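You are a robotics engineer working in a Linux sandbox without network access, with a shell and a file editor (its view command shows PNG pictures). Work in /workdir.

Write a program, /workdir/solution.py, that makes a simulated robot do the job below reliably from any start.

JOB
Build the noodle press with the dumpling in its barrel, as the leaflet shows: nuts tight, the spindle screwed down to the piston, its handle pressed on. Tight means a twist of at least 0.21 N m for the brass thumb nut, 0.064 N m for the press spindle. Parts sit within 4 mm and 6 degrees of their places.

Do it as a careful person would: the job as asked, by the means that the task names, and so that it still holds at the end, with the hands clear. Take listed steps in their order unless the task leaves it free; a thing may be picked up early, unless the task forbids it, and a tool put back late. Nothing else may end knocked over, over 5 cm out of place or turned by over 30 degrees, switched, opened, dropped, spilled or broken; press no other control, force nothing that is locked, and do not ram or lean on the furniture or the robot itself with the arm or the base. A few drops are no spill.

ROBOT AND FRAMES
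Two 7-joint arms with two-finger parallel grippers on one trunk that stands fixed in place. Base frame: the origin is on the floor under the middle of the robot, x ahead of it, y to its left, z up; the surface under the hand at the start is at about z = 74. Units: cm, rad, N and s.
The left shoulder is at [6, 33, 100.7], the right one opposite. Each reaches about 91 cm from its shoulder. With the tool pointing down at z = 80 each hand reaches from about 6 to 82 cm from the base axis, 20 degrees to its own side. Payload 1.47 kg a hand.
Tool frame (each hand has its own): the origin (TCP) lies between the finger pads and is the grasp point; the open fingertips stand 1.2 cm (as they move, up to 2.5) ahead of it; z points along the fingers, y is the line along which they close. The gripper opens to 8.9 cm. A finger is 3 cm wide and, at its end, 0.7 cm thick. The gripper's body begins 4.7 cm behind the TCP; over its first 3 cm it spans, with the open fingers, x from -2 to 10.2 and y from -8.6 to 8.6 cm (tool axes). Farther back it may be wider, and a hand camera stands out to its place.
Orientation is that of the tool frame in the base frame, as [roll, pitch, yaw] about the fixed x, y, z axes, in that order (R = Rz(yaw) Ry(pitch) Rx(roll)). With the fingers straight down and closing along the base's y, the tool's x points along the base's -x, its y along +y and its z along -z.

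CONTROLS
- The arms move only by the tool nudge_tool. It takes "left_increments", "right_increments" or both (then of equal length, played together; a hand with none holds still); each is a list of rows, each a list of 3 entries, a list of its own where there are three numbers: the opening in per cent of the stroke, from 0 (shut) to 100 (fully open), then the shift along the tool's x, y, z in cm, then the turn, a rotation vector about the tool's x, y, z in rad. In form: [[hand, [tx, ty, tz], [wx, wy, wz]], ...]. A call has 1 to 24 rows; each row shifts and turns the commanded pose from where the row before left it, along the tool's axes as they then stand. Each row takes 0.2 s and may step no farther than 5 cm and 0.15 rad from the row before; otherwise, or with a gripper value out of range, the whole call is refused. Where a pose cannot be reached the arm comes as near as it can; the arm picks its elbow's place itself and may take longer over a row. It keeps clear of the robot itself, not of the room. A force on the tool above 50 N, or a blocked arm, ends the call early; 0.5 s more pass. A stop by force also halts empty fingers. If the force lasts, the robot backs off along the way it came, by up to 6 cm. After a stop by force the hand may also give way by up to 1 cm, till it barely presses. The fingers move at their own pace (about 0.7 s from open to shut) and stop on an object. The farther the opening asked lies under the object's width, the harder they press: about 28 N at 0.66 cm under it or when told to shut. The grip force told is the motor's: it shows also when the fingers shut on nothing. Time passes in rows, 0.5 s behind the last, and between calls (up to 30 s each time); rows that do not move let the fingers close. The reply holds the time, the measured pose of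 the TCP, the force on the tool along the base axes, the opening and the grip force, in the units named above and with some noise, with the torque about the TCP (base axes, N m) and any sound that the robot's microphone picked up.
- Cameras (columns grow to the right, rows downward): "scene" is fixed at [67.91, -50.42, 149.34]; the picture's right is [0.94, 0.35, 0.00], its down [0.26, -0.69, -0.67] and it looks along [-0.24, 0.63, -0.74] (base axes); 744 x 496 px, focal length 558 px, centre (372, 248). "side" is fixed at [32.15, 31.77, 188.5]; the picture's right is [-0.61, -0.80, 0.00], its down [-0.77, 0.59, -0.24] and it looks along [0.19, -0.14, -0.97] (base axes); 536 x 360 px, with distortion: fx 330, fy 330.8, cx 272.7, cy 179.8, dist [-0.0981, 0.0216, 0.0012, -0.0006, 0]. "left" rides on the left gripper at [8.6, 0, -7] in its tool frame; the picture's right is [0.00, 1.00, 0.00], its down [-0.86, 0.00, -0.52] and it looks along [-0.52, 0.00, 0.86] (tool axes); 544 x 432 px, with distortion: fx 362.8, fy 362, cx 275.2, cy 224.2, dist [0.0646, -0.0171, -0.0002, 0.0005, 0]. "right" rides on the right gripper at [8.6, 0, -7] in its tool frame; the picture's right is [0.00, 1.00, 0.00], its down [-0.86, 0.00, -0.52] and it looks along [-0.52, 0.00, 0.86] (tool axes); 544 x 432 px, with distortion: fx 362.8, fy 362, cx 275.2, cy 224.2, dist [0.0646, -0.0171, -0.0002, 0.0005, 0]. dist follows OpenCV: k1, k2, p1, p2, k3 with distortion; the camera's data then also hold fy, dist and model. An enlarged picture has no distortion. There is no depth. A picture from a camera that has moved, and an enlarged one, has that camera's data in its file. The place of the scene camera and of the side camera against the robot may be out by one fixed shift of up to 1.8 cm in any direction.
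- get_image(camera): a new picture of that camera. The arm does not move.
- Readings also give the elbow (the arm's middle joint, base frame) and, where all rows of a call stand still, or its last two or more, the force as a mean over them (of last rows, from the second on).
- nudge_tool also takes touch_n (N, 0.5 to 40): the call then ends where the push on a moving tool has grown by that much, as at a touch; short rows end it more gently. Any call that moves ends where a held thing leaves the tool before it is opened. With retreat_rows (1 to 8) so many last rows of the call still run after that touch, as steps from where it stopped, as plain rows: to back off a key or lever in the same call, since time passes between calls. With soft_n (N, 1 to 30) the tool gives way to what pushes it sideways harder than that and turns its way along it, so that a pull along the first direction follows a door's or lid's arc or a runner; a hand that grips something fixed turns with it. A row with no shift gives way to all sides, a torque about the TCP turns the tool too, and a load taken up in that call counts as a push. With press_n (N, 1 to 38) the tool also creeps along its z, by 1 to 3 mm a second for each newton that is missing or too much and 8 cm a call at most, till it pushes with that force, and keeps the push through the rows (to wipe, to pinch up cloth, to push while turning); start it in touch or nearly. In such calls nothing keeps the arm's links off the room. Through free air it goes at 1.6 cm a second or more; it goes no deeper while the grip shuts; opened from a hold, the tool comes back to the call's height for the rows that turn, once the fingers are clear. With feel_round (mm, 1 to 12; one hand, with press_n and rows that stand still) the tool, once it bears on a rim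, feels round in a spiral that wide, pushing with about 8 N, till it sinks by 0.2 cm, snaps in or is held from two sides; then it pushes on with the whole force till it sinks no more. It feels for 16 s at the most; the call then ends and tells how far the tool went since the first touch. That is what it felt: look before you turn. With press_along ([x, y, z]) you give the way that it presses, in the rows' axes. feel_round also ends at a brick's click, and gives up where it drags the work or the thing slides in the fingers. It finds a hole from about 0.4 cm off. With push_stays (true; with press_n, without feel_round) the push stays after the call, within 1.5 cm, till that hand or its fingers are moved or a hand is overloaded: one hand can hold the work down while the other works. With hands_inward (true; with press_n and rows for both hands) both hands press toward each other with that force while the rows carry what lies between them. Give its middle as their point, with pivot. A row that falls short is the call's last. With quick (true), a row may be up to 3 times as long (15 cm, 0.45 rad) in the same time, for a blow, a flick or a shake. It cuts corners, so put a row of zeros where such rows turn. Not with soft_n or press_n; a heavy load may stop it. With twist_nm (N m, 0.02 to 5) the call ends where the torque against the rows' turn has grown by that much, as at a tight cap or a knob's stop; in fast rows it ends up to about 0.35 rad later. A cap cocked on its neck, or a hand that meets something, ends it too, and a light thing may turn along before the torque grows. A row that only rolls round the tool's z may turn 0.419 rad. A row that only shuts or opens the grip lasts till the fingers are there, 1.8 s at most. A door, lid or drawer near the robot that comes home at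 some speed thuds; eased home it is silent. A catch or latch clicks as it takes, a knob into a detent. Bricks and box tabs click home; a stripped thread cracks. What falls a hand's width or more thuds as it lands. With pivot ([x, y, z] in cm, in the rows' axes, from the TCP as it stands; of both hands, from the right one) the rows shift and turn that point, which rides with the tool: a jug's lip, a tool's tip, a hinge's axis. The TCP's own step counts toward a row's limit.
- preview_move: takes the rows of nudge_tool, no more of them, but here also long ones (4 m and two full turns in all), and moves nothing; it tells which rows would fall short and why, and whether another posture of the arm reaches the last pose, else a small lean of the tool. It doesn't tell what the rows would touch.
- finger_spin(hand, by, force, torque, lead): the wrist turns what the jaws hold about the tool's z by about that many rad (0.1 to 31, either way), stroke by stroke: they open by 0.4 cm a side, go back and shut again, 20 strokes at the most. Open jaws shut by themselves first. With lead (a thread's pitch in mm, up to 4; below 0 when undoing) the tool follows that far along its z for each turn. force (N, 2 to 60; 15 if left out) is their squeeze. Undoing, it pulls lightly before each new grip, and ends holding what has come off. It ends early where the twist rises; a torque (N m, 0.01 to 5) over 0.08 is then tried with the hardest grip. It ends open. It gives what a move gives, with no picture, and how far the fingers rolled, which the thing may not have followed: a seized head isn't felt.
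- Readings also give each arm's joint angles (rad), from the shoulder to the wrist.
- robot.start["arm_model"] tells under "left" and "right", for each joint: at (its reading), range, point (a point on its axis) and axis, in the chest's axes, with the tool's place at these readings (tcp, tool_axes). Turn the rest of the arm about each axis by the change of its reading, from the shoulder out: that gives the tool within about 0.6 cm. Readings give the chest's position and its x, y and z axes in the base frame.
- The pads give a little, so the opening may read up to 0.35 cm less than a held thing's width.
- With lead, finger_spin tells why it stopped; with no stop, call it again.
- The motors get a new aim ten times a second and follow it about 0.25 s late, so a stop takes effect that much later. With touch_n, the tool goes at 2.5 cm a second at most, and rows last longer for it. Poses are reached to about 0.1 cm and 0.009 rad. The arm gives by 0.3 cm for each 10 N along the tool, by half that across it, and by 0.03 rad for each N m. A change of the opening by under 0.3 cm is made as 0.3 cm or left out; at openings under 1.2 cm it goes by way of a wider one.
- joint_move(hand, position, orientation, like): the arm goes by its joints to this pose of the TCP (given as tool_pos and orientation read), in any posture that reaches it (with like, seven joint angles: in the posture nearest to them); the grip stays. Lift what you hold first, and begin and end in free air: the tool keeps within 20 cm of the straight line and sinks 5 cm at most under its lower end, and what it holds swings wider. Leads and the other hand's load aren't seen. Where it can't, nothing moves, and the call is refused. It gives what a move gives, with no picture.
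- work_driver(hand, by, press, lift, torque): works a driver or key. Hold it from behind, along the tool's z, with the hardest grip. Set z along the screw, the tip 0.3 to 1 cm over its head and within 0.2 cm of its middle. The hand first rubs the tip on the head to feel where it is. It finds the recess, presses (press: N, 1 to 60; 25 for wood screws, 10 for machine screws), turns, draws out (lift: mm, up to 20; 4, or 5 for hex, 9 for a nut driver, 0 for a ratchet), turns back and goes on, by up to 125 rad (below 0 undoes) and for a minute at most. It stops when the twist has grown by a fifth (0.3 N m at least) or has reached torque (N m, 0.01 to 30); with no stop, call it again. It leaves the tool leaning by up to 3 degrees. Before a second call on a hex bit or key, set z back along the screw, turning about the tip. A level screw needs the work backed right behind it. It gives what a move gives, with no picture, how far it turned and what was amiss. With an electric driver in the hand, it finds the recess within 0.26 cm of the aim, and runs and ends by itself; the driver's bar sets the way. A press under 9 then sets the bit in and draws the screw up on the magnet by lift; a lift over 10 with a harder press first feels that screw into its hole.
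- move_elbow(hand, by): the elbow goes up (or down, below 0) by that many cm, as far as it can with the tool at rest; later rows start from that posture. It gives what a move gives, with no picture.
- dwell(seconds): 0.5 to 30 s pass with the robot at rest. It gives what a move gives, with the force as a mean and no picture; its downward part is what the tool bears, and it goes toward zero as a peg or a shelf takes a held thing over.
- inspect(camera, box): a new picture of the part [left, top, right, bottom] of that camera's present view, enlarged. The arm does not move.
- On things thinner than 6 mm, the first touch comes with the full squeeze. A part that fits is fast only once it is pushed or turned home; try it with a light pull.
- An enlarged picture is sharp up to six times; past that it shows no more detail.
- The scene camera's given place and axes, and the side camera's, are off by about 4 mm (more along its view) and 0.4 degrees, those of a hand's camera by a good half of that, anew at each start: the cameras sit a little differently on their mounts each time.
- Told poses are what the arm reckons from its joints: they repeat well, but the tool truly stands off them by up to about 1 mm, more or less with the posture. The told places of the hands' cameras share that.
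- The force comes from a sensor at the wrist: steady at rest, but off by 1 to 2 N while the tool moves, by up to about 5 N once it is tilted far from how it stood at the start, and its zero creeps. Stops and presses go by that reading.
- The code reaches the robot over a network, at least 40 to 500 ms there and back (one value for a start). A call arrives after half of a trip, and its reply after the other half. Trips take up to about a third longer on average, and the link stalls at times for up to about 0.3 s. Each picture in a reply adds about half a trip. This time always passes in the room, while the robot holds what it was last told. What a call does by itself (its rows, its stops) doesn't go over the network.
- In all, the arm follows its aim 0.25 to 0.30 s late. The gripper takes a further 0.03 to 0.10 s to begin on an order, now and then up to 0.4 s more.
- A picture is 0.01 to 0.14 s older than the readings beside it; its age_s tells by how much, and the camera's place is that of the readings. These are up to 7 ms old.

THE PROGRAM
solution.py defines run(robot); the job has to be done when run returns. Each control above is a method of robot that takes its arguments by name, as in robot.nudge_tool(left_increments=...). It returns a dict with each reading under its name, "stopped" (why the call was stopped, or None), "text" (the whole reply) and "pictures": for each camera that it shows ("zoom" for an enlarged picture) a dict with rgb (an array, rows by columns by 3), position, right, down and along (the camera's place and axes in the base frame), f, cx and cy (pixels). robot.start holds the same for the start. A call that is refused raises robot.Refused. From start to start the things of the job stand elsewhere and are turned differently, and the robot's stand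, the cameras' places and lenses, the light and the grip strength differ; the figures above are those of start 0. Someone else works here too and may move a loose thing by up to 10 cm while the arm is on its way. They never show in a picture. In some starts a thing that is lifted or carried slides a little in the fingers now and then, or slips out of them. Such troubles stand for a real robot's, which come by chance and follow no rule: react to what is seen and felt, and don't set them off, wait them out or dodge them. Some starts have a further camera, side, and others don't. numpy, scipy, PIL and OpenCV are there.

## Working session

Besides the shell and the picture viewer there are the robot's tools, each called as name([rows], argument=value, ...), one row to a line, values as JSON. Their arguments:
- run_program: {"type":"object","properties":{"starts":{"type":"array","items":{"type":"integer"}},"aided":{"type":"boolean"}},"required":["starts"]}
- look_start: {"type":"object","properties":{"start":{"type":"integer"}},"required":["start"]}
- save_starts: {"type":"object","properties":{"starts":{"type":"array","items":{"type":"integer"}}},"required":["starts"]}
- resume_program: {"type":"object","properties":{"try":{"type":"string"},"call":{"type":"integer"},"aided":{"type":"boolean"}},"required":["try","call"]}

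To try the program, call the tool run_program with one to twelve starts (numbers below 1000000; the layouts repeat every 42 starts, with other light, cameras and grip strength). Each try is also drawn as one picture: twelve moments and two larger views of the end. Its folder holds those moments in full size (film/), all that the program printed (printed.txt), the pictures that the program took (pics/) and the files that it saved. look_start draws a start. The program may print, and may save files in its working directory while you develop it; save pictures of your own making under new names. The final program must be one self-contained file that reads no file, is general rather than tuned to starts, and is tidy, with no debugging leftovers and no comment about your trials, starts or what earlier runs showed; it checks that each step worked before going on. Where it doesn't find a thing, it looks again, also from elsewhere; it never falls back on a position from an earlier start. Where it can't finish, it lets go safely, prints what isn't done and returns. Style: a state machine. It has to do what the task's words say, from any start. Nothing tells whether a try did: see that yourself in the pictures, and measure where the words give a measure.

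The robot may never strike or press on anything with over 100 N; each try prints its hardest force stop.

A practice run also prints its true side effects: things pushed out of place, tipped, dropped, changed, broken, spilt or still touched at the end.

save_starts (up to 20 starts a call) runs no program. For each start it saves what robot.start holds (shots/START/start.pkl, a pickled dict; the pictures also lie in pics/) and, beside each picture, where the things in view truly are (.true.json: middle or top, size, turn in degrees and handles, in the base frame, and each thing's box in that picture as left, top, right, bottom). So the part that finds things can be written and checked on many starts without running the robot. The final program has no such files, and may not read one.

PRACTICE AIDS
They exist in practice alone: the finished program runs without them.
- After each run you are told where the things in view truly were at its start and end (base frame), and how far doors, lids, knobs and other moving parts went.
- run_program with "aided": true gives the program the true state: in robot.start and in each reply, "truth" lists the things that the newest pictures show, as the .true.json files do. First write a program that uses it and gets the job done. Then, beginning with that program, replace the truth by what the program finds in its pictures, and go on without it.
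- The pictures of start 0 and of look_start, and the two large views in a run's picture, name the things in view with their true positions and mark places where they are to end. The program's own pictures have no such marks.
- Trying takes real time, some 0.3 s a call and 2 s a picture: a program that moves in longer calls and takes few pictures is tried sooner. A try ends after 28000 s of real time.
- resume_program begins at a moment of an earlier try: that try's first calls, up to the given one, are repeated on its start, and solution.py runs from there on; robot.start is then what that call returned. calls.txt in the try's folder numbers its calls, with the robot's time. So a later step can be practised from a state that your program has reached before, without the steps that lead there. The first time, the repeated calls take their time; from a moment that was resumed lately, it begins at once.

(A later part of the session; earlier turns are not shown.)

View /tmp/o.png

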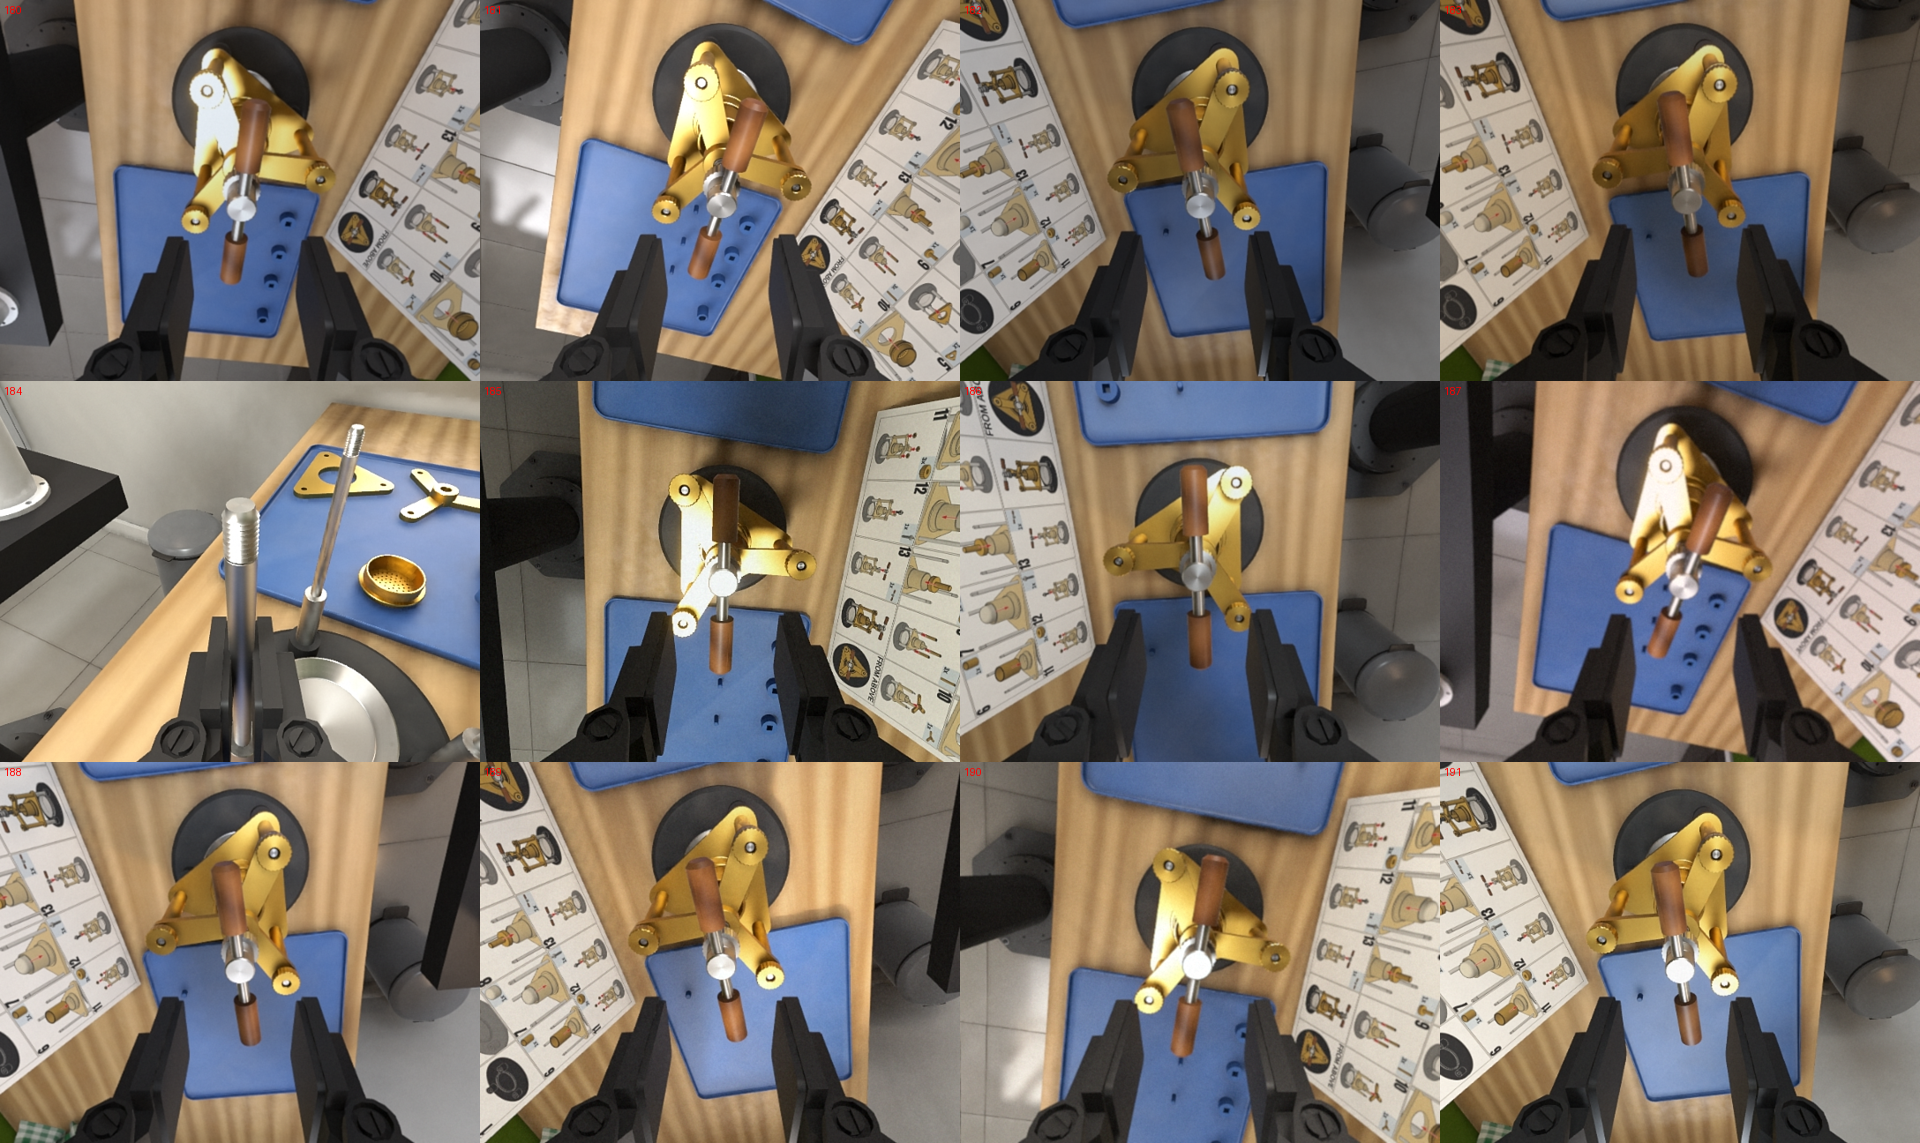

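```bash
cd /workdir && ls runs/076_start184 runs/076_start184/pics | head -80; cat runs/076_start184/printed.txt; wc -l runs/076_start184/calls.txt; ls src; wc -l src/*
```

```text
runs/076_start184:
calls.txt
film
film.png
pics
printed.txt
solution.py

runs/076_start184/pics:
000_left.json
000_left.png
000_right.json
000_right.png
000_scene.json
000_scene.png
000_side.json
000_side.png
008_right.json
008_right.png
012_left.json
012_left.png
015_left.json
015_left.png
019_right.json
019_right.png
023_right.json
023_right.png
026_right.json
026_right.png
030_left.json
030_left.png
034_left.json
034_left.png
037_left.json
037_left.png
041_left.json
041_left.png
044_left.json
044_left.png
050_left.json
050_left.png
053_left.json
053_left.png
059_left.json
059_left.png
062_left.json
062_left.png
066_left.json
066_left.png
068_left.json
068_left.png
074_left.json
074_left.png
077_left.json
077_left.png
084_left.json
084_left.png
086_left.json
086_left.png
090_left.json
090_left.png
092_left.json
092_left.png
098_left.json
098_left.png
101_left.json
101_left.png
108_left.json
108_left.png
110_left.json
110_left.png
118_right.json
118_right.png
120_right.json
120_right.png
131_right.json
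131_right.png
136_right.json
136_right.png
204_right.json
leg: it does not go in
leg: it does not go in
leg: it does not go in
leg: it does not go in
leg: it does not go in
leg: it does not go in
leg: it does not go in
leg: it does not go in
Not done: leg, plate, cup, barrel, dumpling, piston, sleeve, sleeve, sleeve, yoke, nut, nut, nut, spindle, handle
488 runs/076_start184/calls.txt
a_geometry.py
b_parts.py
c_vision.py
d_arm.py
e_plan.py
f_job.py
  204 src/a_geometry.py
  169 src/b_parts.py
  410 src/c_vision.py
  192 src/d_arm.py
  303 src/e_plan.py
  665 src/f_job.py
 1943 total
```

```bash
cd /workdir && grep -n "LAST_LEG" -r src | head -40
```

```text
src/e_plan.py:171:    facings = range(0, 360, 3 if step is LAST_LEG else 15)
src/e_plan.py:215:        if step is LAST_LEG and arm.side * arm.turn(tool) > 0:
src/b_parts.py:169:LAST_LEG = replace(STEPS["leg"], tips=11.3, leans=(75,))
src/f_job.py:195:                self.plan, self.todo[0] = plan_for([arm], LAST_LEG, *task), LAST_LEG
src/f_job.py:203:        if self.step is LAST_LEG:   # a level hand needs its elbow out
src/f_job.py:242:        return State.PUT_DOWN if self.plan.spot else State.GAUGE if self.step is LAST_LEG else State.ALIGN
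src/f_job.py:248:        if self.step.kind == "dumpling" or self.step is LAST_LEG:   # squeezed out of shape, or out of sight
src/f_job.py:304:        backs = (-8, -12, -4) if self.step is LAST_LEG else (0,)
src/f_job.py:361:        if step is not LAST_LEG:
src/f_job.py:400:            helper.let_go(LAST_LEG)
```

```bash
cd /workdir && cat -n src/f_job.py | sed -n 1,430p
```

```text
     1	
     2	
     3	# ----------------------------------------------------------------------------- the job
     4	
     5	MOUNT_PLAY = np.array([0.3, 0.3, 0.3, 0.006, 0.006, 0.006])
     6	PATIENCE = 7    # troubles with one part before the job is given up
     7	NEAR = [Pose(), *(Pose(polar(0.16, k * math.pi / 3)) for k in (0, 2, 4, 1, 3, 5))]  # where a part is tried first
     8	WIDE = [Pose(polar(0.32, k * math.pi / 5)) for k in range(10)]                      # and then
     9	WIGGLE = [*np.linspace(0.03, 0.18, 6), *np.linspace(0.15, -0.18, 12), *[-0.14] * 4]  # turns that let a square peg in
    10	
    11	
    12	class State(enum.Enum):
    13	    SURVEY = enum.auto()        # find the trays and all parts
    14	    CHOOSE = enum.auto()        # pick the next part, the hand and the grasp
    15	    REACH = enum.auto()         # bring the hand up to the part
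    16	    GRASP = enum.auto()         # take it and lift it
    17	    PUT_DOWN = enum.auto()      # stand it on a tray, to be taken anew
    18	    ALIGN = enum.auto()         # carry it to the press and line it up
    19	    SEAT = enum.auto()          # lower it into its place
    20	    HOLD = enum.auto()          # keep hold of the last leg while the other hand goes on
    21	    RELEASE = enum.auto()       # let go and draw back
    22	    CHECK = enum.auto()         # see that it sits where it should
    23	    SCREW = enum.auto()         # turn it tight
    24	    PRESS = enum.auto()         # press it on from above
    25	    RECOVER = enum.auto()       # get clear after trouble
    26	    SEARCH = enum.auto()        # find a part that is not where it was
    27	    FIND_PRESS = enum.auto()    # find the press where it has been moved
    28	    GAUGE = enum.auto()         # feel how far a long part has slid in the fingers
    29	    FINISH = enum.auto()
    30	    GIVE_UP = enum.auto()
    31	    END = enum.auto()
    32	
    33	
    34	class Job:
    35	    """The state machine: each state is the method of its name, which returns the next state."""
    36	
    37	    def __init__(self, robot):
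    38	        self.link = Link(robot)
    39	        self.arms = [Arm(self.link, hand) for hand in ("right", "left")]
    40	        self.arm = None         # the one at work
    41	        self.helper = None      # the other one while it holds the last leg; else it is parked
    42	        self.scene = Scene()
    43	        self.todo = [step for step in LEAFLET for _ in range(step.count)]
    44	        self.part = self.plan = None
    45	        self.origin = None      # where the held part was taken
    46	        self.failed = []        # the plans that ran into trouble with this part, once for each trouble
    47	
    48	    @property
    49	    def step(self):
    50	        return self.todo[0]
    51	
    52	    @property
    53	    def free_arms(self):
    54	        return [arm for arm in self.arms if arm is not self.helper]
    55	
    56	    def run(self, state=State.SURVEY):
    57	        while state is not State.END:
    58	            try:
    59	                state = self.enter(state)
    60	            except Trouble as trouble:
    61	                print(f"{self.step.kind if self.todo else 'at the end'}: {trouble}")
    62	                self.failed.append(self.plan)
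    63	                if state in (State.FINISH, State.GIVE_UP):
    64	                    state = State.END
    65	                elif state is State.SURVEY or len(self.failed) > PATIENCE + 1:
    66	                    state = State.GIVE_UP
    67	                else:
    68	                    state = State.RECOVER
    69	
    70	    def enter(self, state):
    71	        return getattr(self, state.name.lower())()
    72	
    73	    # ------------------------------------------------------------------ moving and looking
    74	
    75	    def park(self, arm):
    76	        if norm(arm.pose.p - arm.parking.p) > 2:
    77	            arm.move(*route(arm, arm.parking, self.scene))
    78	
    79	    def travel(self, arm, goal, **options):
    80	        """Moves a hand to goal round everything, with the other one out of the way."""
    81	        if arm is not self.arm:
    82	            if self.arm:
    83	                self.park(self.arm)
    84	            self.arm = arm
    85	        if abs(arm.reading("joint angles")[2]) > 0.9 and not arm.load and norm((goal.p - arm.pose.p)[:2]) > 15:
    86	            self.park(arm)
    87	            arm.sweep(arm.parking)
    88	        arm.move(*route(arm, goal, self.scene), **options)
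    89	
    90	    def look_from(self, arm, tool):
    91	        """The views from a tool pose: one, or none if there is no such pose or no way to it."""
    92	        with contextlib.suppress(NoWay):
    93	            if tool:
    94	                self.travel(arm, tool)
    95	                return [arm.look()]
    96	        return []
    97	
    98	    def look_round(self, arm, target, stations):
    99	        """Views of target from (turn, lean, distance) stations, or from this side of those out of reach."""
   100	        views, points = [], self.scene.obstacles(arm.load)
   101	        for turn, lean, distance in stations:
   102	            tools = (arm.viewpoint(target, turn, lean, distance), arm.viewpoint(target, turn / 2, 40, distance))
   103	            usable = (tool for tool in tools if arm.slack([tool])[0] > 0 and room(arm, points, tool) > SAFE)
   104	            views += self.look_from(arm, next(usable, None))
   105	        return views
   106	
   107	    def see_press(self, views, step=0.2, count=5):
   108	        """Corrects the press's pose as this hand sees it; tells whether it is where it was.
   109	
   110	        The dish has play in its seat, so it tells nothing and is only taken along.
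   111	        """
   112	        scene = self.scene
   113	        foot, before = scene.press[0], scene.press[0].pose
   114	        seen = follow_sliding(views, [body for body in scene.press if body.kind != "dish"], step, count, scene.bodies)
   115	        for dish in scene.built("dish"):
   116	            dish.pose = foot.pose @ before.inverse() @ dish.pose
   117	        return seen > LIKELY and norm(foot.pose.p - before.p) < 0.6
   118	
   119	    # ------------------------------------------------------------------------------ survey
   120	
   121	    def survey(self):
   122	        views = {arm: [arm.last_view] for arm in self.arms}
   123	        for arm in self.arms:
   124	            arm.sweep(arm.parking)
   125	        for arm, y in zip(self.arms + self.arms[1:], (-20, 20, 58)):
   126	            views[arm] += self.look_round(arm, np.array([52, y, TRAY]), [(0, 22, 44)])
   127	        rounds = [[(95, 0, 45), (-95, 0, 45), (0, 30, 40)], [(50, 15, 41), (-50, 15, 41), (140, 0, 45)]]
   128	        for stations in rounds:
   129	            trays = find_trays(sum(views.values(), []), (54, 18), (40, 76))
   130	            for arm in self.arms if trays else ():
   131	                tray = min(trays, key=lambda tray: abs(tray.pose.p[1] - 40 * arm.side))
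   132	                views[arm] += self.look_round(arm, tray.pose(TRAY * UP), stations)
   133	            self.take_stock(views)
   134	            if not self.missing():
   135	                return State.CHOOSE
   136	        raise Trouble("not found: " + ", ".join(self.missing()))
   137	
   138	    def surveyor(self, point):
   139	        """The arm on whose side of the trays' middle a point lies; the left one has the foot, too."""
   140	        return self.arms[int(point[1] > np.mean([tray.pose.p[1] for tray in self.scene.trays]) - 9)]
   141	
   142	    def missing(self):
   143	        found = [body.kind for body in self.scene.bodies]
   144	        return [kind for kind, count in [("foot", 1)] + [(step.kind, step.count) for step in LEAFLET]
   145	                if found.count(kind) < count]
   146	
   147	    def take_stock(self, views):
   148	        """Finds the trays and the parts in both hands' views, and corrects the cameras' poses by them."""
   149	        scene, every = self.scene, sum(views.values(), [])
   150	        scene.loose, scene.press, scene.holders = [], [], []
   151	        for kinds, reach in ((("foot", "dish", "plate", "cup", "barrel", "dumpling", "piston", "yoke", "nut"), 0.7),
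   152	                             (("leg", "sleeve", "spindle", "handle"), 0.3)):
   153	            scene.trays = find_trays(every, (54, 18), (40, 76))
   154	            if not scene.trays:
   155	                return
   156	            found = [each for kind in kinds for each in self.candidates(every, kind)]
   157	            for score, body in sorted(found, key=first, reverse=True):
   158	                if score > FAINT and body.kind in self.missing() and scene.is_free(body, 0.15):
   159	                    (scene.press if body.kind == "foot" else scene.loose).append(body)
   160	            for arm in self.arms:
   161	                own = [Group([body], [0.5, 0.5, 0, 0, 0, 0.05 * bool(body.shape.period)])
   162	                       for body in scene.bodies if self.surveyor(body.pose.p) is arm]
   163	                arm.mount = fit(views[arm], own, reach, scene.bodies, MOUNT_PLAY)
   164	        for body in scene.press:
   165	            body.pose = upright(body.pose.p, wrap(body.pose.yaw, THIRD))
   166	        scene.holders = [Body(STANDS[body.kind], upright([*body.pose.p[:2], TRAY]))
   167	                         for body in scene.loose if body.kind in STANDS]
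   168	
   169	    def candidates(self, views, kind):
   170	        """Places where the views show a part standing: the foot on the table, the others on the trays."""
   171	        def floor(places):
   172	            depth, tray = self.scene.depth(places), TRAY + 0.1 * (kind in IN_HOLDERS)
   173	            return np.where(depth < -5, TABLE, np.nan) if kind == "foot" else np.where(depth > 1, tray, np.nan)
   174	
   175	        most = 2 if kind == "foot" else 4 + STEPS[kind].count
   176	        found = search(views, kind, Pose(), (54, 18), (34, 70), floor, most, self.scene.bodies)
   177	        for _, body in found if kind in IN_HOLDERS else ():
   178	            body.pose = upright(body.pose.p, max(self.scene.trays, key=lambda tray: tray.depth(body.pose.p)).pose.yaw)
   179	        return found
   180	
   181	    # --------------------------------------------------------------------- fetching a part
   182	
   183	    def choose(self):
   184	        if not self.todo:
   185	            return State.FINISH
   186	        if self.part not in self.scene.loose:
   187	            self.part = min((body for body in self.scene.loose if body.kind == self.step.kind),
   188	                            key=lambda body: norm(body.pose.p - self.scene.press[0].pose.p))
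   189	        task = (self.part, self.scene, list(filter(None, self.failed)))
   190	        self.todo[0] = STEPS[self.step.kind]
   191	        if self.step.kind == "leg" and len(self.scene.built("leg")) == 2 and len(self.failed) < 3:
   192	            plate = next(body for body in self.scene.loose if body.kind == "plate")
   193	            arm = max(self.arms, key=lambda arm: norm(plate.pose.p - arm.shoulder))
   194	            with contextlib.suppress(Trouble):
   195	                self.plan, self.todo[0] = plan_for([arm], LAST_LEG, *task), LAST_LEG
   196	                return State.REACH
   197	        self.plan = (plan_righting if self.part.is_toppled else plan_for)(self.free_arms, self.step, *task)
   198	        return State.REACH
   199	
   200	    def reach(self):
   201	        arm, part, scene = self.plan.arm, self.part, self.scene
   202	        arm.grip(self.step.opening)
   203	        if self.step is LAST_LEG:   # a level hand needs its elbow out
   204	            self.travel(arm, arm.parking)
   205	            arm.sweep(self.plan.take.near(part.pose), 0.9)
   206	        for height, step in ((3, 0.3), (0, 0.15)):
   207	            self.travel(arm, self.plan.take.near(part.pose) + height * UP)
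   208	            seen = follow_sliding([arm.look()], [part], step, 4, scene.loose + scene.press)
   209	            if seen <= (FAINT if part.kind in IN_HOLDERS or part.is_toppled else CLEAR):
   210	                raise Trouble("it is not where it was")
   211	        return State.GRASP
   212	
   213	    def come_in(self, grasp):
   214	        """Brings the open fingers round the part, feeling for anything in their way."""
   215	        arm, near, goal = self.arm, grasp.near(self.part.pose), self.part.pose @ grasp.pose
   216	        arm.follow([near, *arm.between(near, goal, 0.5)], touch_n=7)
   217	        if norm(arm.pose.p - goal.p) > 0.3:
   218	            raise Trouble("the fingers met something on their way in")
   219	
   220	    def is_held(self):
   221	        """Whether the part is between the fingers: by the feel, or by sight if it is too soft for that."""
   222	        arm, step = self.arm, self.step
   223	        if abs(arm.width - step.width) > 0.3 + 0.15 * step.width:
   224	            return False
   225	        return arm.reading("gripper_force") > 0.55 or step.kind == "dumpling" and is_pale([arm.look()], self.part)
   226	
   227	    def check_hold(self):
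   228	        if not self.is_held():
   229	            raise Trouble("it is not in the fingers")
   230	
   231	    def grasp(self):
   232	        arm, self.origin = self.arm, self.part.pose
   233	        self.come_in(self.plan.take)
   234	        if self.step.squeeze:   # the fingers stop beside a soft part first, so as not to hit it at speed
   235	            arm.grip(self.step.width + 0.25)
   236	        arm.grip(self.step.squeeze)
   237	        self.check_hold()
   238	        arm.take(self.part)
   239	        arm.hold.p[1] = self.plan.take.pose.inverse().p[1]
   240	        arm.move(arm.pose + 3.5 * UP, step=0.8)
   241	        self.check_hold()
   242	        return State.PUT_DOWN if self.plan.spot else State.GAUGE if self.step is LAST_LEG else State.ALIGN
   243	
   244	    def see_load(self):
   245	        """Takes a view, and corrects the held part's pose by it: it may have slid down or along the pads."""
   246	        self.check_hold()
   247	        arm, view = self.arm, self.arm.look()
   248	        if self.step.kind == "dumpling" or self.step is LAST_LEG:   # squeezed out of shape, or out of sight
   249	            return view
   250	        along = polar(1, heading(arm.pose.R[:, 1]) + math.pi / 2)
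   251	        slides = [Pose(shift * along) for shift in np.arange(-1.6, 1.7, 0.2)]
   252	        slides += [Pose(-shift * UP) for shift in np.arange(0.2, self.step.overlap, 0.15) if not self.step.probes]
   253	        if self.step.kind == "leg" and self.plan in self.failed:    # meeting something may have tilted it
   254	            pads = arm.pose @ Pose((fingertip(self.step.width) - 1.5) * UP)
   255	            slides += [pads @ Pose(R=rot([0, tilt, 0])) @ pads.inverse() for tilt in np.arange(-0.2, 0.2, 0.015)]
   256	        play = [0.2, 0.1, 0.1, 0.03, 0.02, 0.003] if self.step.kind == "dish" else [0.2, 0.05, 0.03, 0.003, 0.02, 0.003]
   257	        before = arm.load.pose.R
   258	        track([view], [arm.load], arm.pose, play, slides, 0.2, 0.1, self.scene.press)
   259	        if self.step.kind == "leg" and norm(rotvec(before.T @ arm.load.pose.R)) < 0.022:
   260	            arm.load.pose = Pose(arm.load.pose.p, before)   # seen from above, so small a tilt is unsure
   261	        arm.take(arm.load)
   262	        return view
   263	
   264	    def put_down(self):
   265	        arm, part, spot = self.arm, self.part, self.plan.spot
   266	        self.travel(arm, self.plan.tool(spot) + 4.5 * UP)
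   267	        self.see_load()
   268	        arm.move(self.plan.tool(spot) + 3.1 * UP)
   269	        arm.creep(-3.6 * UP, 5, 0.15)
   270	        arm.let_go(self.step)
   271	        if not part.is_toppled:
   272	            part.pose = upright(part.pose.p, part.pose.yaw)
   273	        part.pose = part.pose + (spot(part.shape.skin)[:, 2].min() - part.skin[:, 2].min()) * UP
   274	        self.failed.append(None)
   275	        return State.CHOOSE if len(self.failed) <= PATIENCE else State.GIVE_UP
   276	
   277	    # ---------------------------------------------------------------------- building it in
   278	
   279	    def gap(self):
   280	        """How far the part is above its place."""
   281	        return self.part.pose.p[2] - self.scene.place(self.step).p[2]
   282	
   283	    def hover(self, height, aside=Pose()):
   284	        """The tool pose that holds the part that far above where it meets its guide."""
   285	        return self.plan.tool(self.scene.place(self.step) @ aside) + (self.step.entry + height) * UP
   286	
   287	    def lower(self, gap, touch, pace):
   288	        """Lowers the held part to that gap, or until it meets that force."""
   289	        if self.gap() > gap:
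   290	            self.arm.creep((gap - self.gap()) * UP, touch, pace)
   291	        self.check_hold()
   292	
   293	    def see_place(self, view):
   294	        """Corrects the poses of the press and of the part's guides; tells whether the press is there."""
   295	        if not self.see_press([view]):
   296	            return False
   297	        guides, frame = self.scene.guides(self.step), upright(self.scene.press[0].pose.p)
   298	        if guides[0].kind != "foot":
   299	            fit([view], [Group(guides, [0.05, 0.05, 0, 0, 0, 0.002], frame)], 0.25, self.scene.bodies)
   300	        return True
   301	
   302	    def align(self):
   303	        arm, scene, hover = self.arm, self.scene, self.hover(3.5 + self.step.sag)
   304	        backs = (-8, -12, -4) if self.step is LAST_LEG else (0,)
   305	        shifts = sorted(itertools.product((0, -3), (0, 3, -3, 6, -6), (0, 3)), key=norm)
   306	        tools = [hover + (hover.R @ [x, y, back] * [1, 1, 0] + z * UP) for back in backs for x, y, z in shifts]
   307	        self.travel(arm, lookout(arm, tools, scene.aims(self.step), scene) or hover)
   308	        if not self.see_place(self.see_load()):
   309	            return State.FIND_PRESS
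   310	        self.travel(arm, self.hover(0.9), step=0.4, touch_n=7)
   311	        view = self.see_load()
   312	        if visible(scene.aims(self.step), view, scene.bodies).mean() > 0.2 and not self.see_place(view):
   313	            raise Trouble("the press does not show")
   314	        return State.SEAT
   315	
   316	    def has_entered(self):
   317	        depth = 0.7 if self.step.kind in ON_ALL_LEGS else min(self.step.entry, 0.9) / 2
   318	        return self.gap() < self.step.entry - depth
   319	
   320	    def feel_way(self, asides):
   321	        """Tries the held part at poses beside its place until it goes in; tells whether it did."""
   322	        arm, points = self.arm, self.scene.obstacles(self.part)
   323	        for aside in asides:
   324	            over = self.hover(1.1, aside)
   325	            lifted = arm.pose + (over.p[2] - arm.pose.p[2]) * UP
   326	            if abs(aside.yaw) > 0.1 and (clearance(points, over, arm.width) < 0.5 or arm.slack([over])[0] < 0):
   327	                continue
   328	            if not arm.follow([lifted, *arm.between(lifted, over), self.hover(0.5, aside)], touch_n=7):
   329	                self.lower(max(self.step.entry - 0.9, 0) - 0.1, 5, 0.1)
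   330	                if self.step.kind == "leg" and not self.has_entered():
   331	                    poses = [arm.swung(angle) for angle in WIGGLE]
   332	                    arm.press_down(2.5, list(itertools.compress(poses, arm.slack(poses) > -0.1)))
   333	            self.check_hold()
   334	            if self.has_entered():
   335	                return True
   336	        return False
   337	
   338	    def seat(self):
   339	        step, asides, idle = self.step, NEAR + WIDE, self.arm.reading("ft_force")
   340	        if step.kind in ON_ALL_LEGS:
   341	            asides = NEAR + [upright(yaw=-0.02), upright(yaw=0.02)] + WIDE
   342	        elif step.kind == "leg" and self.failed.count(self.plan) % 2:   # its square peg may be turned
   343	            asides = [aside @ upright(yaw=turn) for aside in NEAR[:4] for turn in (0, 0.39, 0.78, -0.78, -0.39)]
   344	        self.link.heard.clear()
   345	        if not self.feel_way(asides):
   346	            raise Trouble("it does not go in")
   347	        if self.helper:
   348	            self.lower(self.room_over(self.helper), 10, 0.2)
   349	            self.relieve()
   350	        for _ in range(3):
   351	            if self.gap() > 1:
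   352	                self.lower(0.7, 10, 0.5)
   353	        for depth, push in [(0.6 + push / 30, push) for push in step.pushes] or [(0, 4)]:
   354	            self.lower(-depth, push, 0.1)
   355	            if self.gap() < 0.25:
   356	                break
   357	        if not -0.45 < self.gap() < min(max(step.entry - 0.9, 0.45), 3.7):
   358	            raise Trouble("it does not come to rest in its place")
   359	        if step.kind == "leg":
   360	            self.free_peg()
   361	        if step is not LAST_LEG:
   362	            return State.RELEASE
   363	        self.arm.give_way(idle)     # or the hand would hold it aslant
   364	        return State.HOLD
   365	
   366	    def free_peg(self):
   367	        """Turns a leg's square peg to one end of its play and back to the middle, where it does not bind."""
   368	        self.arm.follow([self.arm.swung(angle) + -0.2 * UP for angle in (0, 0.1, 0.1, 0.043, 0.043, 0.043)])
   369	
   370	    def build_in(self):
   371	        scene, part = self.scene, self.part
   372	        part.pose = scene.place(self.step)
   373	        if part.kind == "dumpling":
   374	            part.pose.p[2] = scene.built("barrel")[0].pose.p[2]
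   375	        scene.loose.remove(part)
   376	        scene.press.append(part)
   377	
   378	    def release(self):
   379	        self.arm.let_go(self.step)
   380	        self.build_in()
   381	        return State.CHECK
   382	
   383	    def room_over(self, arm):
   384	        """How near to its place the plate can come while that hand holds a leg."""
   385	        return arm.pose.p[2] + 3.2 - self.scene.place(STEPS["plate"]).p[2]
   386	
   387	    def hold(self):
   388	        self.check_hold()
   389	        if self.room_over(self.arm) > STEPS["plate"].entry - 1:     # the leg has slid, and too little of it is free
   390	            return State.RELEASE
   391	        self.build_in()
   392	        self.helper, self.scene.hands = self.arm, [Body("hand", self.arm.pose)]
   393	        self.helper.load, self.arm = None, self.free_arms[0]
   394	        return self.done()
   395	
   396	    def relieve(self):
   397	        """Takes the hand that holds the last leg, if one does, off it and out of the way."""
   398	        if helper := self.helper:
   399	            self.helper, self.scene.hands = None, []
   400	            helper.let_go(LAST_LEG)
   401	            self.park(helper)
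   402	
   403	    def inspect_press(self, aims):
   404	        """Views of the press from where the hand sees the most of some points."""
   405	        arm, stations = self.arm, itertools.product((24, 32), (0, 15, 30, -15), (0, 40, -40, 80, -80, 120, -120))
   406	        tools = [arm.viewpoint(aims.mean(0), turn, lean, distance) for distance, lean, turn in stations]
   407	        tools.sort(key=lambda tool: norm(tool.p - arm.pose.p) + 10 * abs(arm.turn(tool) - arm.turn(arm.pose)))
   408	        return self.look_from(arm, lookout(arm, tools, aims, self.scene)) or [arm.look()]
   409	
   410	    def is_snapped(self):
   411	        return self.part.kind == "handle" and "snap" in self.link.heard
   412	
   413	    def is_in_place(self, body, views):
   414	        """Whether the views show a part upright in its place; a leg that they miss gets a second look."""
   415	        found, others = Body(body.kind, body.pose), [other for other in self.scene.bodies if other is not body]
   416	        if body.kind == "leg":
   417	            seen = follow_leaning(views, found, others) or follow_leaning(
   418	                self.look_round(self.arm, body.middle, [(50, 0, 38), (-50, 0, 38)]), found, others)
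   419	            return seen > 0 and found.pose.tilt < 0.04
   420	        fit(views, [Group([found], [0.3, 0.3, 0.3, 0.04, 0.04, 0])], 0.5, others)
   421	        if max(likeness([view], [found], others) or 0 for view in views) < LIKELY:
   422	            return False
   423	        if body.kind == "dumpling":
   424	            return is_pale(views[1:], found, in_brass=True)
   425	        off = found.middle - body.middle
   426	        return self.is_snapped() or (norm(off[:2]) < 0.39 and abs(off[2]) < 0.55 and found.pose.tilt < 0.09)
   427	
   428	    def check(self):
   429	        part, scene, legs = self.part, self.scene, self.scene.built("leg")
   430	        crown = part.skin[part.shape.skin[:, 2] > part.shape.height - 0.1] + 0.1 * UP
```

```bash
cd /workdir && sed -n 105,260p runs/076_start184/calls.txt | cut -c1-220; ls runs/076_start184/pics/*.png | tail -30
```

```text
105 254.8 s nudge_tool
106 260.2 s nudge_tool
107 261.2 s nudge_tool
108 261.4 s get_image
109 263.0 s nudge_tool
110 266.2 s nudge_tool
111 271.3 s nudge_tool
112 273.3 s nudge_tool
113 276.7 s nudge_tool
114 281.8 s nudge_tool
115 283.8 s nudge_tool
116 286.8 s nudge_tool
117 292.0 s nudge_tool
118 293.9 s nudge_tool
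119 296.9 s nudge_tool
120 302.1 s nudge_tool
121 304.2 s nudge_tool
122 306.8 s nudge_tool
123 311.9 s nudge_tool
124 313.8 s nudge_tool
125 317.0 s nudge_tool
126 322.2 s nudge_tool
127 324.1 s nudge_tool
128 327.1 s nudge_tool
129 332.3 s nudge_tool
130 334.1 s nudge_tool
131 337.0 s nudge_tool
132 342.2 s nudge_tool
133 344.0 s nudge_tool
134 346.6 s nudge_tool
135 351.7 s nudge_tool
136 353.6 s nudge_tool
137 356.3 s nudge_tool
138 361.4 s nudge_tool
139 363.3 s nudge_tool
140 366.2 s nudge_tool
141 371.5 s nudge_tool
142 373.3 s nudge_tool
143 376.1 s nudge_tool
144 381.3 s nudge_tool
145 383.2 s nudge_tool
146 385.8 s nudge_tool
147 390.9 s nudge_tool
148 392.8 s nudge_tool
149 395.7 s nudge_tool
150 400.8 s nudge_tool
151 402.7 s nudge_tool
152 405.9 s nudge_tool
153 411.1 s nudge_tool
154 413.1 s nudge_tool
155 416.3 s nudge_tool
156 421.5 s nudge_tool
157 423.4 s nudge_tool
158 426.3 s nudge_tool
159 431.4 s nudge_tool
160 433.2 s nudge_tool
161 434.8 s nudge_tool
162 440.4 s nudge_tool
163 445.6 s nudge_tool
164 446.7 s nudge_tool
165 448.8 s nudge_tool
166 449.0 s get_image
167 455.1 s nudge_tool
168 460.4 s nudge_tool
169 460.7 s get_image
170 462.3 s nudge_tool
171 465.2 s nudge_tool
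172 470.4 s nudge_tool
173 472.3 s nudge_tool
174 475.4 s nudge_tool
175 480.5 s nudge_tool
176 482.8 s nudge_tool
177 485.8 s nudge_tool
178 491.0 s nudge_tool
179 492.9 s nudge_tool
180 495.9 s nudge_tool
181 501.1 s nudge_tool
182 503.4 s nudge_tool
183 506.3 s nudge_tool
184 511.4 s nudge_tool
185 513.3 s nudge_tool
186 516.1 s nudge_tool
187 521.3 s nudge_tool
188 523.5 s nudge_tool
189 526.9 s nudge_tool
190 532.1 s nudge_tool
191 534.0 s nudge_tool
192 537.2 s nudge_tool
193 542.4 s nudge_tool
194 544.1 s nudge_tool
195 546.2 s nudge_tool
196 551.8 s nudge_tool
197 557.2 s nudge_tool
198 558.3 s nudge_tool
199 560.4 s nudge_tool
200 560.6 s get_image
201 566.8 s nudge_tool
202 572.1 s nudge_tool
203 572.4 s get_image
204 574.0 s nudge_tool
205 577.0 s nudge_tool
206 582.1 s nudge_tool
207 584.0 s nudge_tool
208 586.6 s nudge_tool
209 591.8 s nudge_tool
210 593.4 s nudge_tool
211 596.1 s nudge_tool
212 601.3 s nudge_tool
213 603.2 s nudge_tool
214 606.2 s nudge_tool
215 611.4 s nudge_tool
216 613.3 s nudge_tool
217 616.0 s nudge_tool
218 621.1 s nudge_tool
219 622.8 s nudge_tool
220 626.0 s nudge_tool
221 631.2 s nudge_tool
222 633.1 s nudge_tool
223 636.4 s nudge_tool
224 641.5 s nudge_tool
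225 643.5 s nudge_tool
226 646.4 s nudge_tool
227 651.6 s nudge_tool
228 653.4 s nudge_tool
229 656.3 s nudge_tool
230 661.5 s nudge_tool
231 663.3 s nudge_tool
232 666.0 s nudge_tool
233 671.2 s nudge_tool
234 673.1 s nudge_tool
235 675.8 s nudge_tool
236 681.0 s nudge_tool
237 682.9 s nudge_tool
238 685.8 s nudge_tool
239 690.9 s nudge_tool
240 692.6 s nudge_tool
241 695.2 s nudge_tool
242 700.4 s nudge_tool
243 702.2 s nudge_tool
244 705.1 s nudge_tool
245 710.3 s nudge_tool
246 712.0 s nudge_tool
247 715.4 s nudge_tool
248 720.5 s nudge_tool
249 722.5 s nudge_tool
250 725.5 s nudge_tool
251 730.7 s nudge_tool
252 732.5 s nudge_tool
253 735.3 s nudge_tool
254 740.5 s nudge_tool
255 742.3 s nudge_tool
256 743.9 s nudge_tool
257 749.5 s nudge_tool
258 754.8 s nudge_tool
259 755.9 s nudge_tool
260 758.1 s nudge_tool
runs/076_start184/pics/066_left.png
runs/076_start184/pics/068_left.png
runs/076_start184/pics/074_left.png
runs/076_start184/pics/077_left.png
runs/076_start184/pics/084_left.png
runs/076_start184/pics/086_left.png
runs/076_start184/pics/090_left.png
runs/076_start184/pics/092_left.png
runs/076_start184/pics/098_left.png
runs/076_start184/pics/101_left.png
runs/076_start184/pics/108_left.png
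runs/076_start184/pics/110_left.png
runs/076_start184/pics/118_right.png
runs/076_start184/pics/120_right.png
runs/076_start184/pics/131_right.png
runs/076_start184/pics/136_right.png
runs/076_start184/pics/204_right.png
runs/076_start184/pics/207_right.png
runs/076_start184/pics/242_right.png
runs/076_start184/pics/245_right.png
runs/076_start184/pics/308_right.png
runs/076_start184/pics/312_right.png
runs/076_start184/pics/346_right.png
runs/076_start184/pics/350_right.png
runs/076_start184/pics/411_right.png
runs/076_start184/pics/416_right.png
runs/076_start184/pics/448_right.png
runs/076_start184/pics/453_right.png
runs/076_start184/pics/513_right.png
runs/076_start184/pics/517_right.png
```

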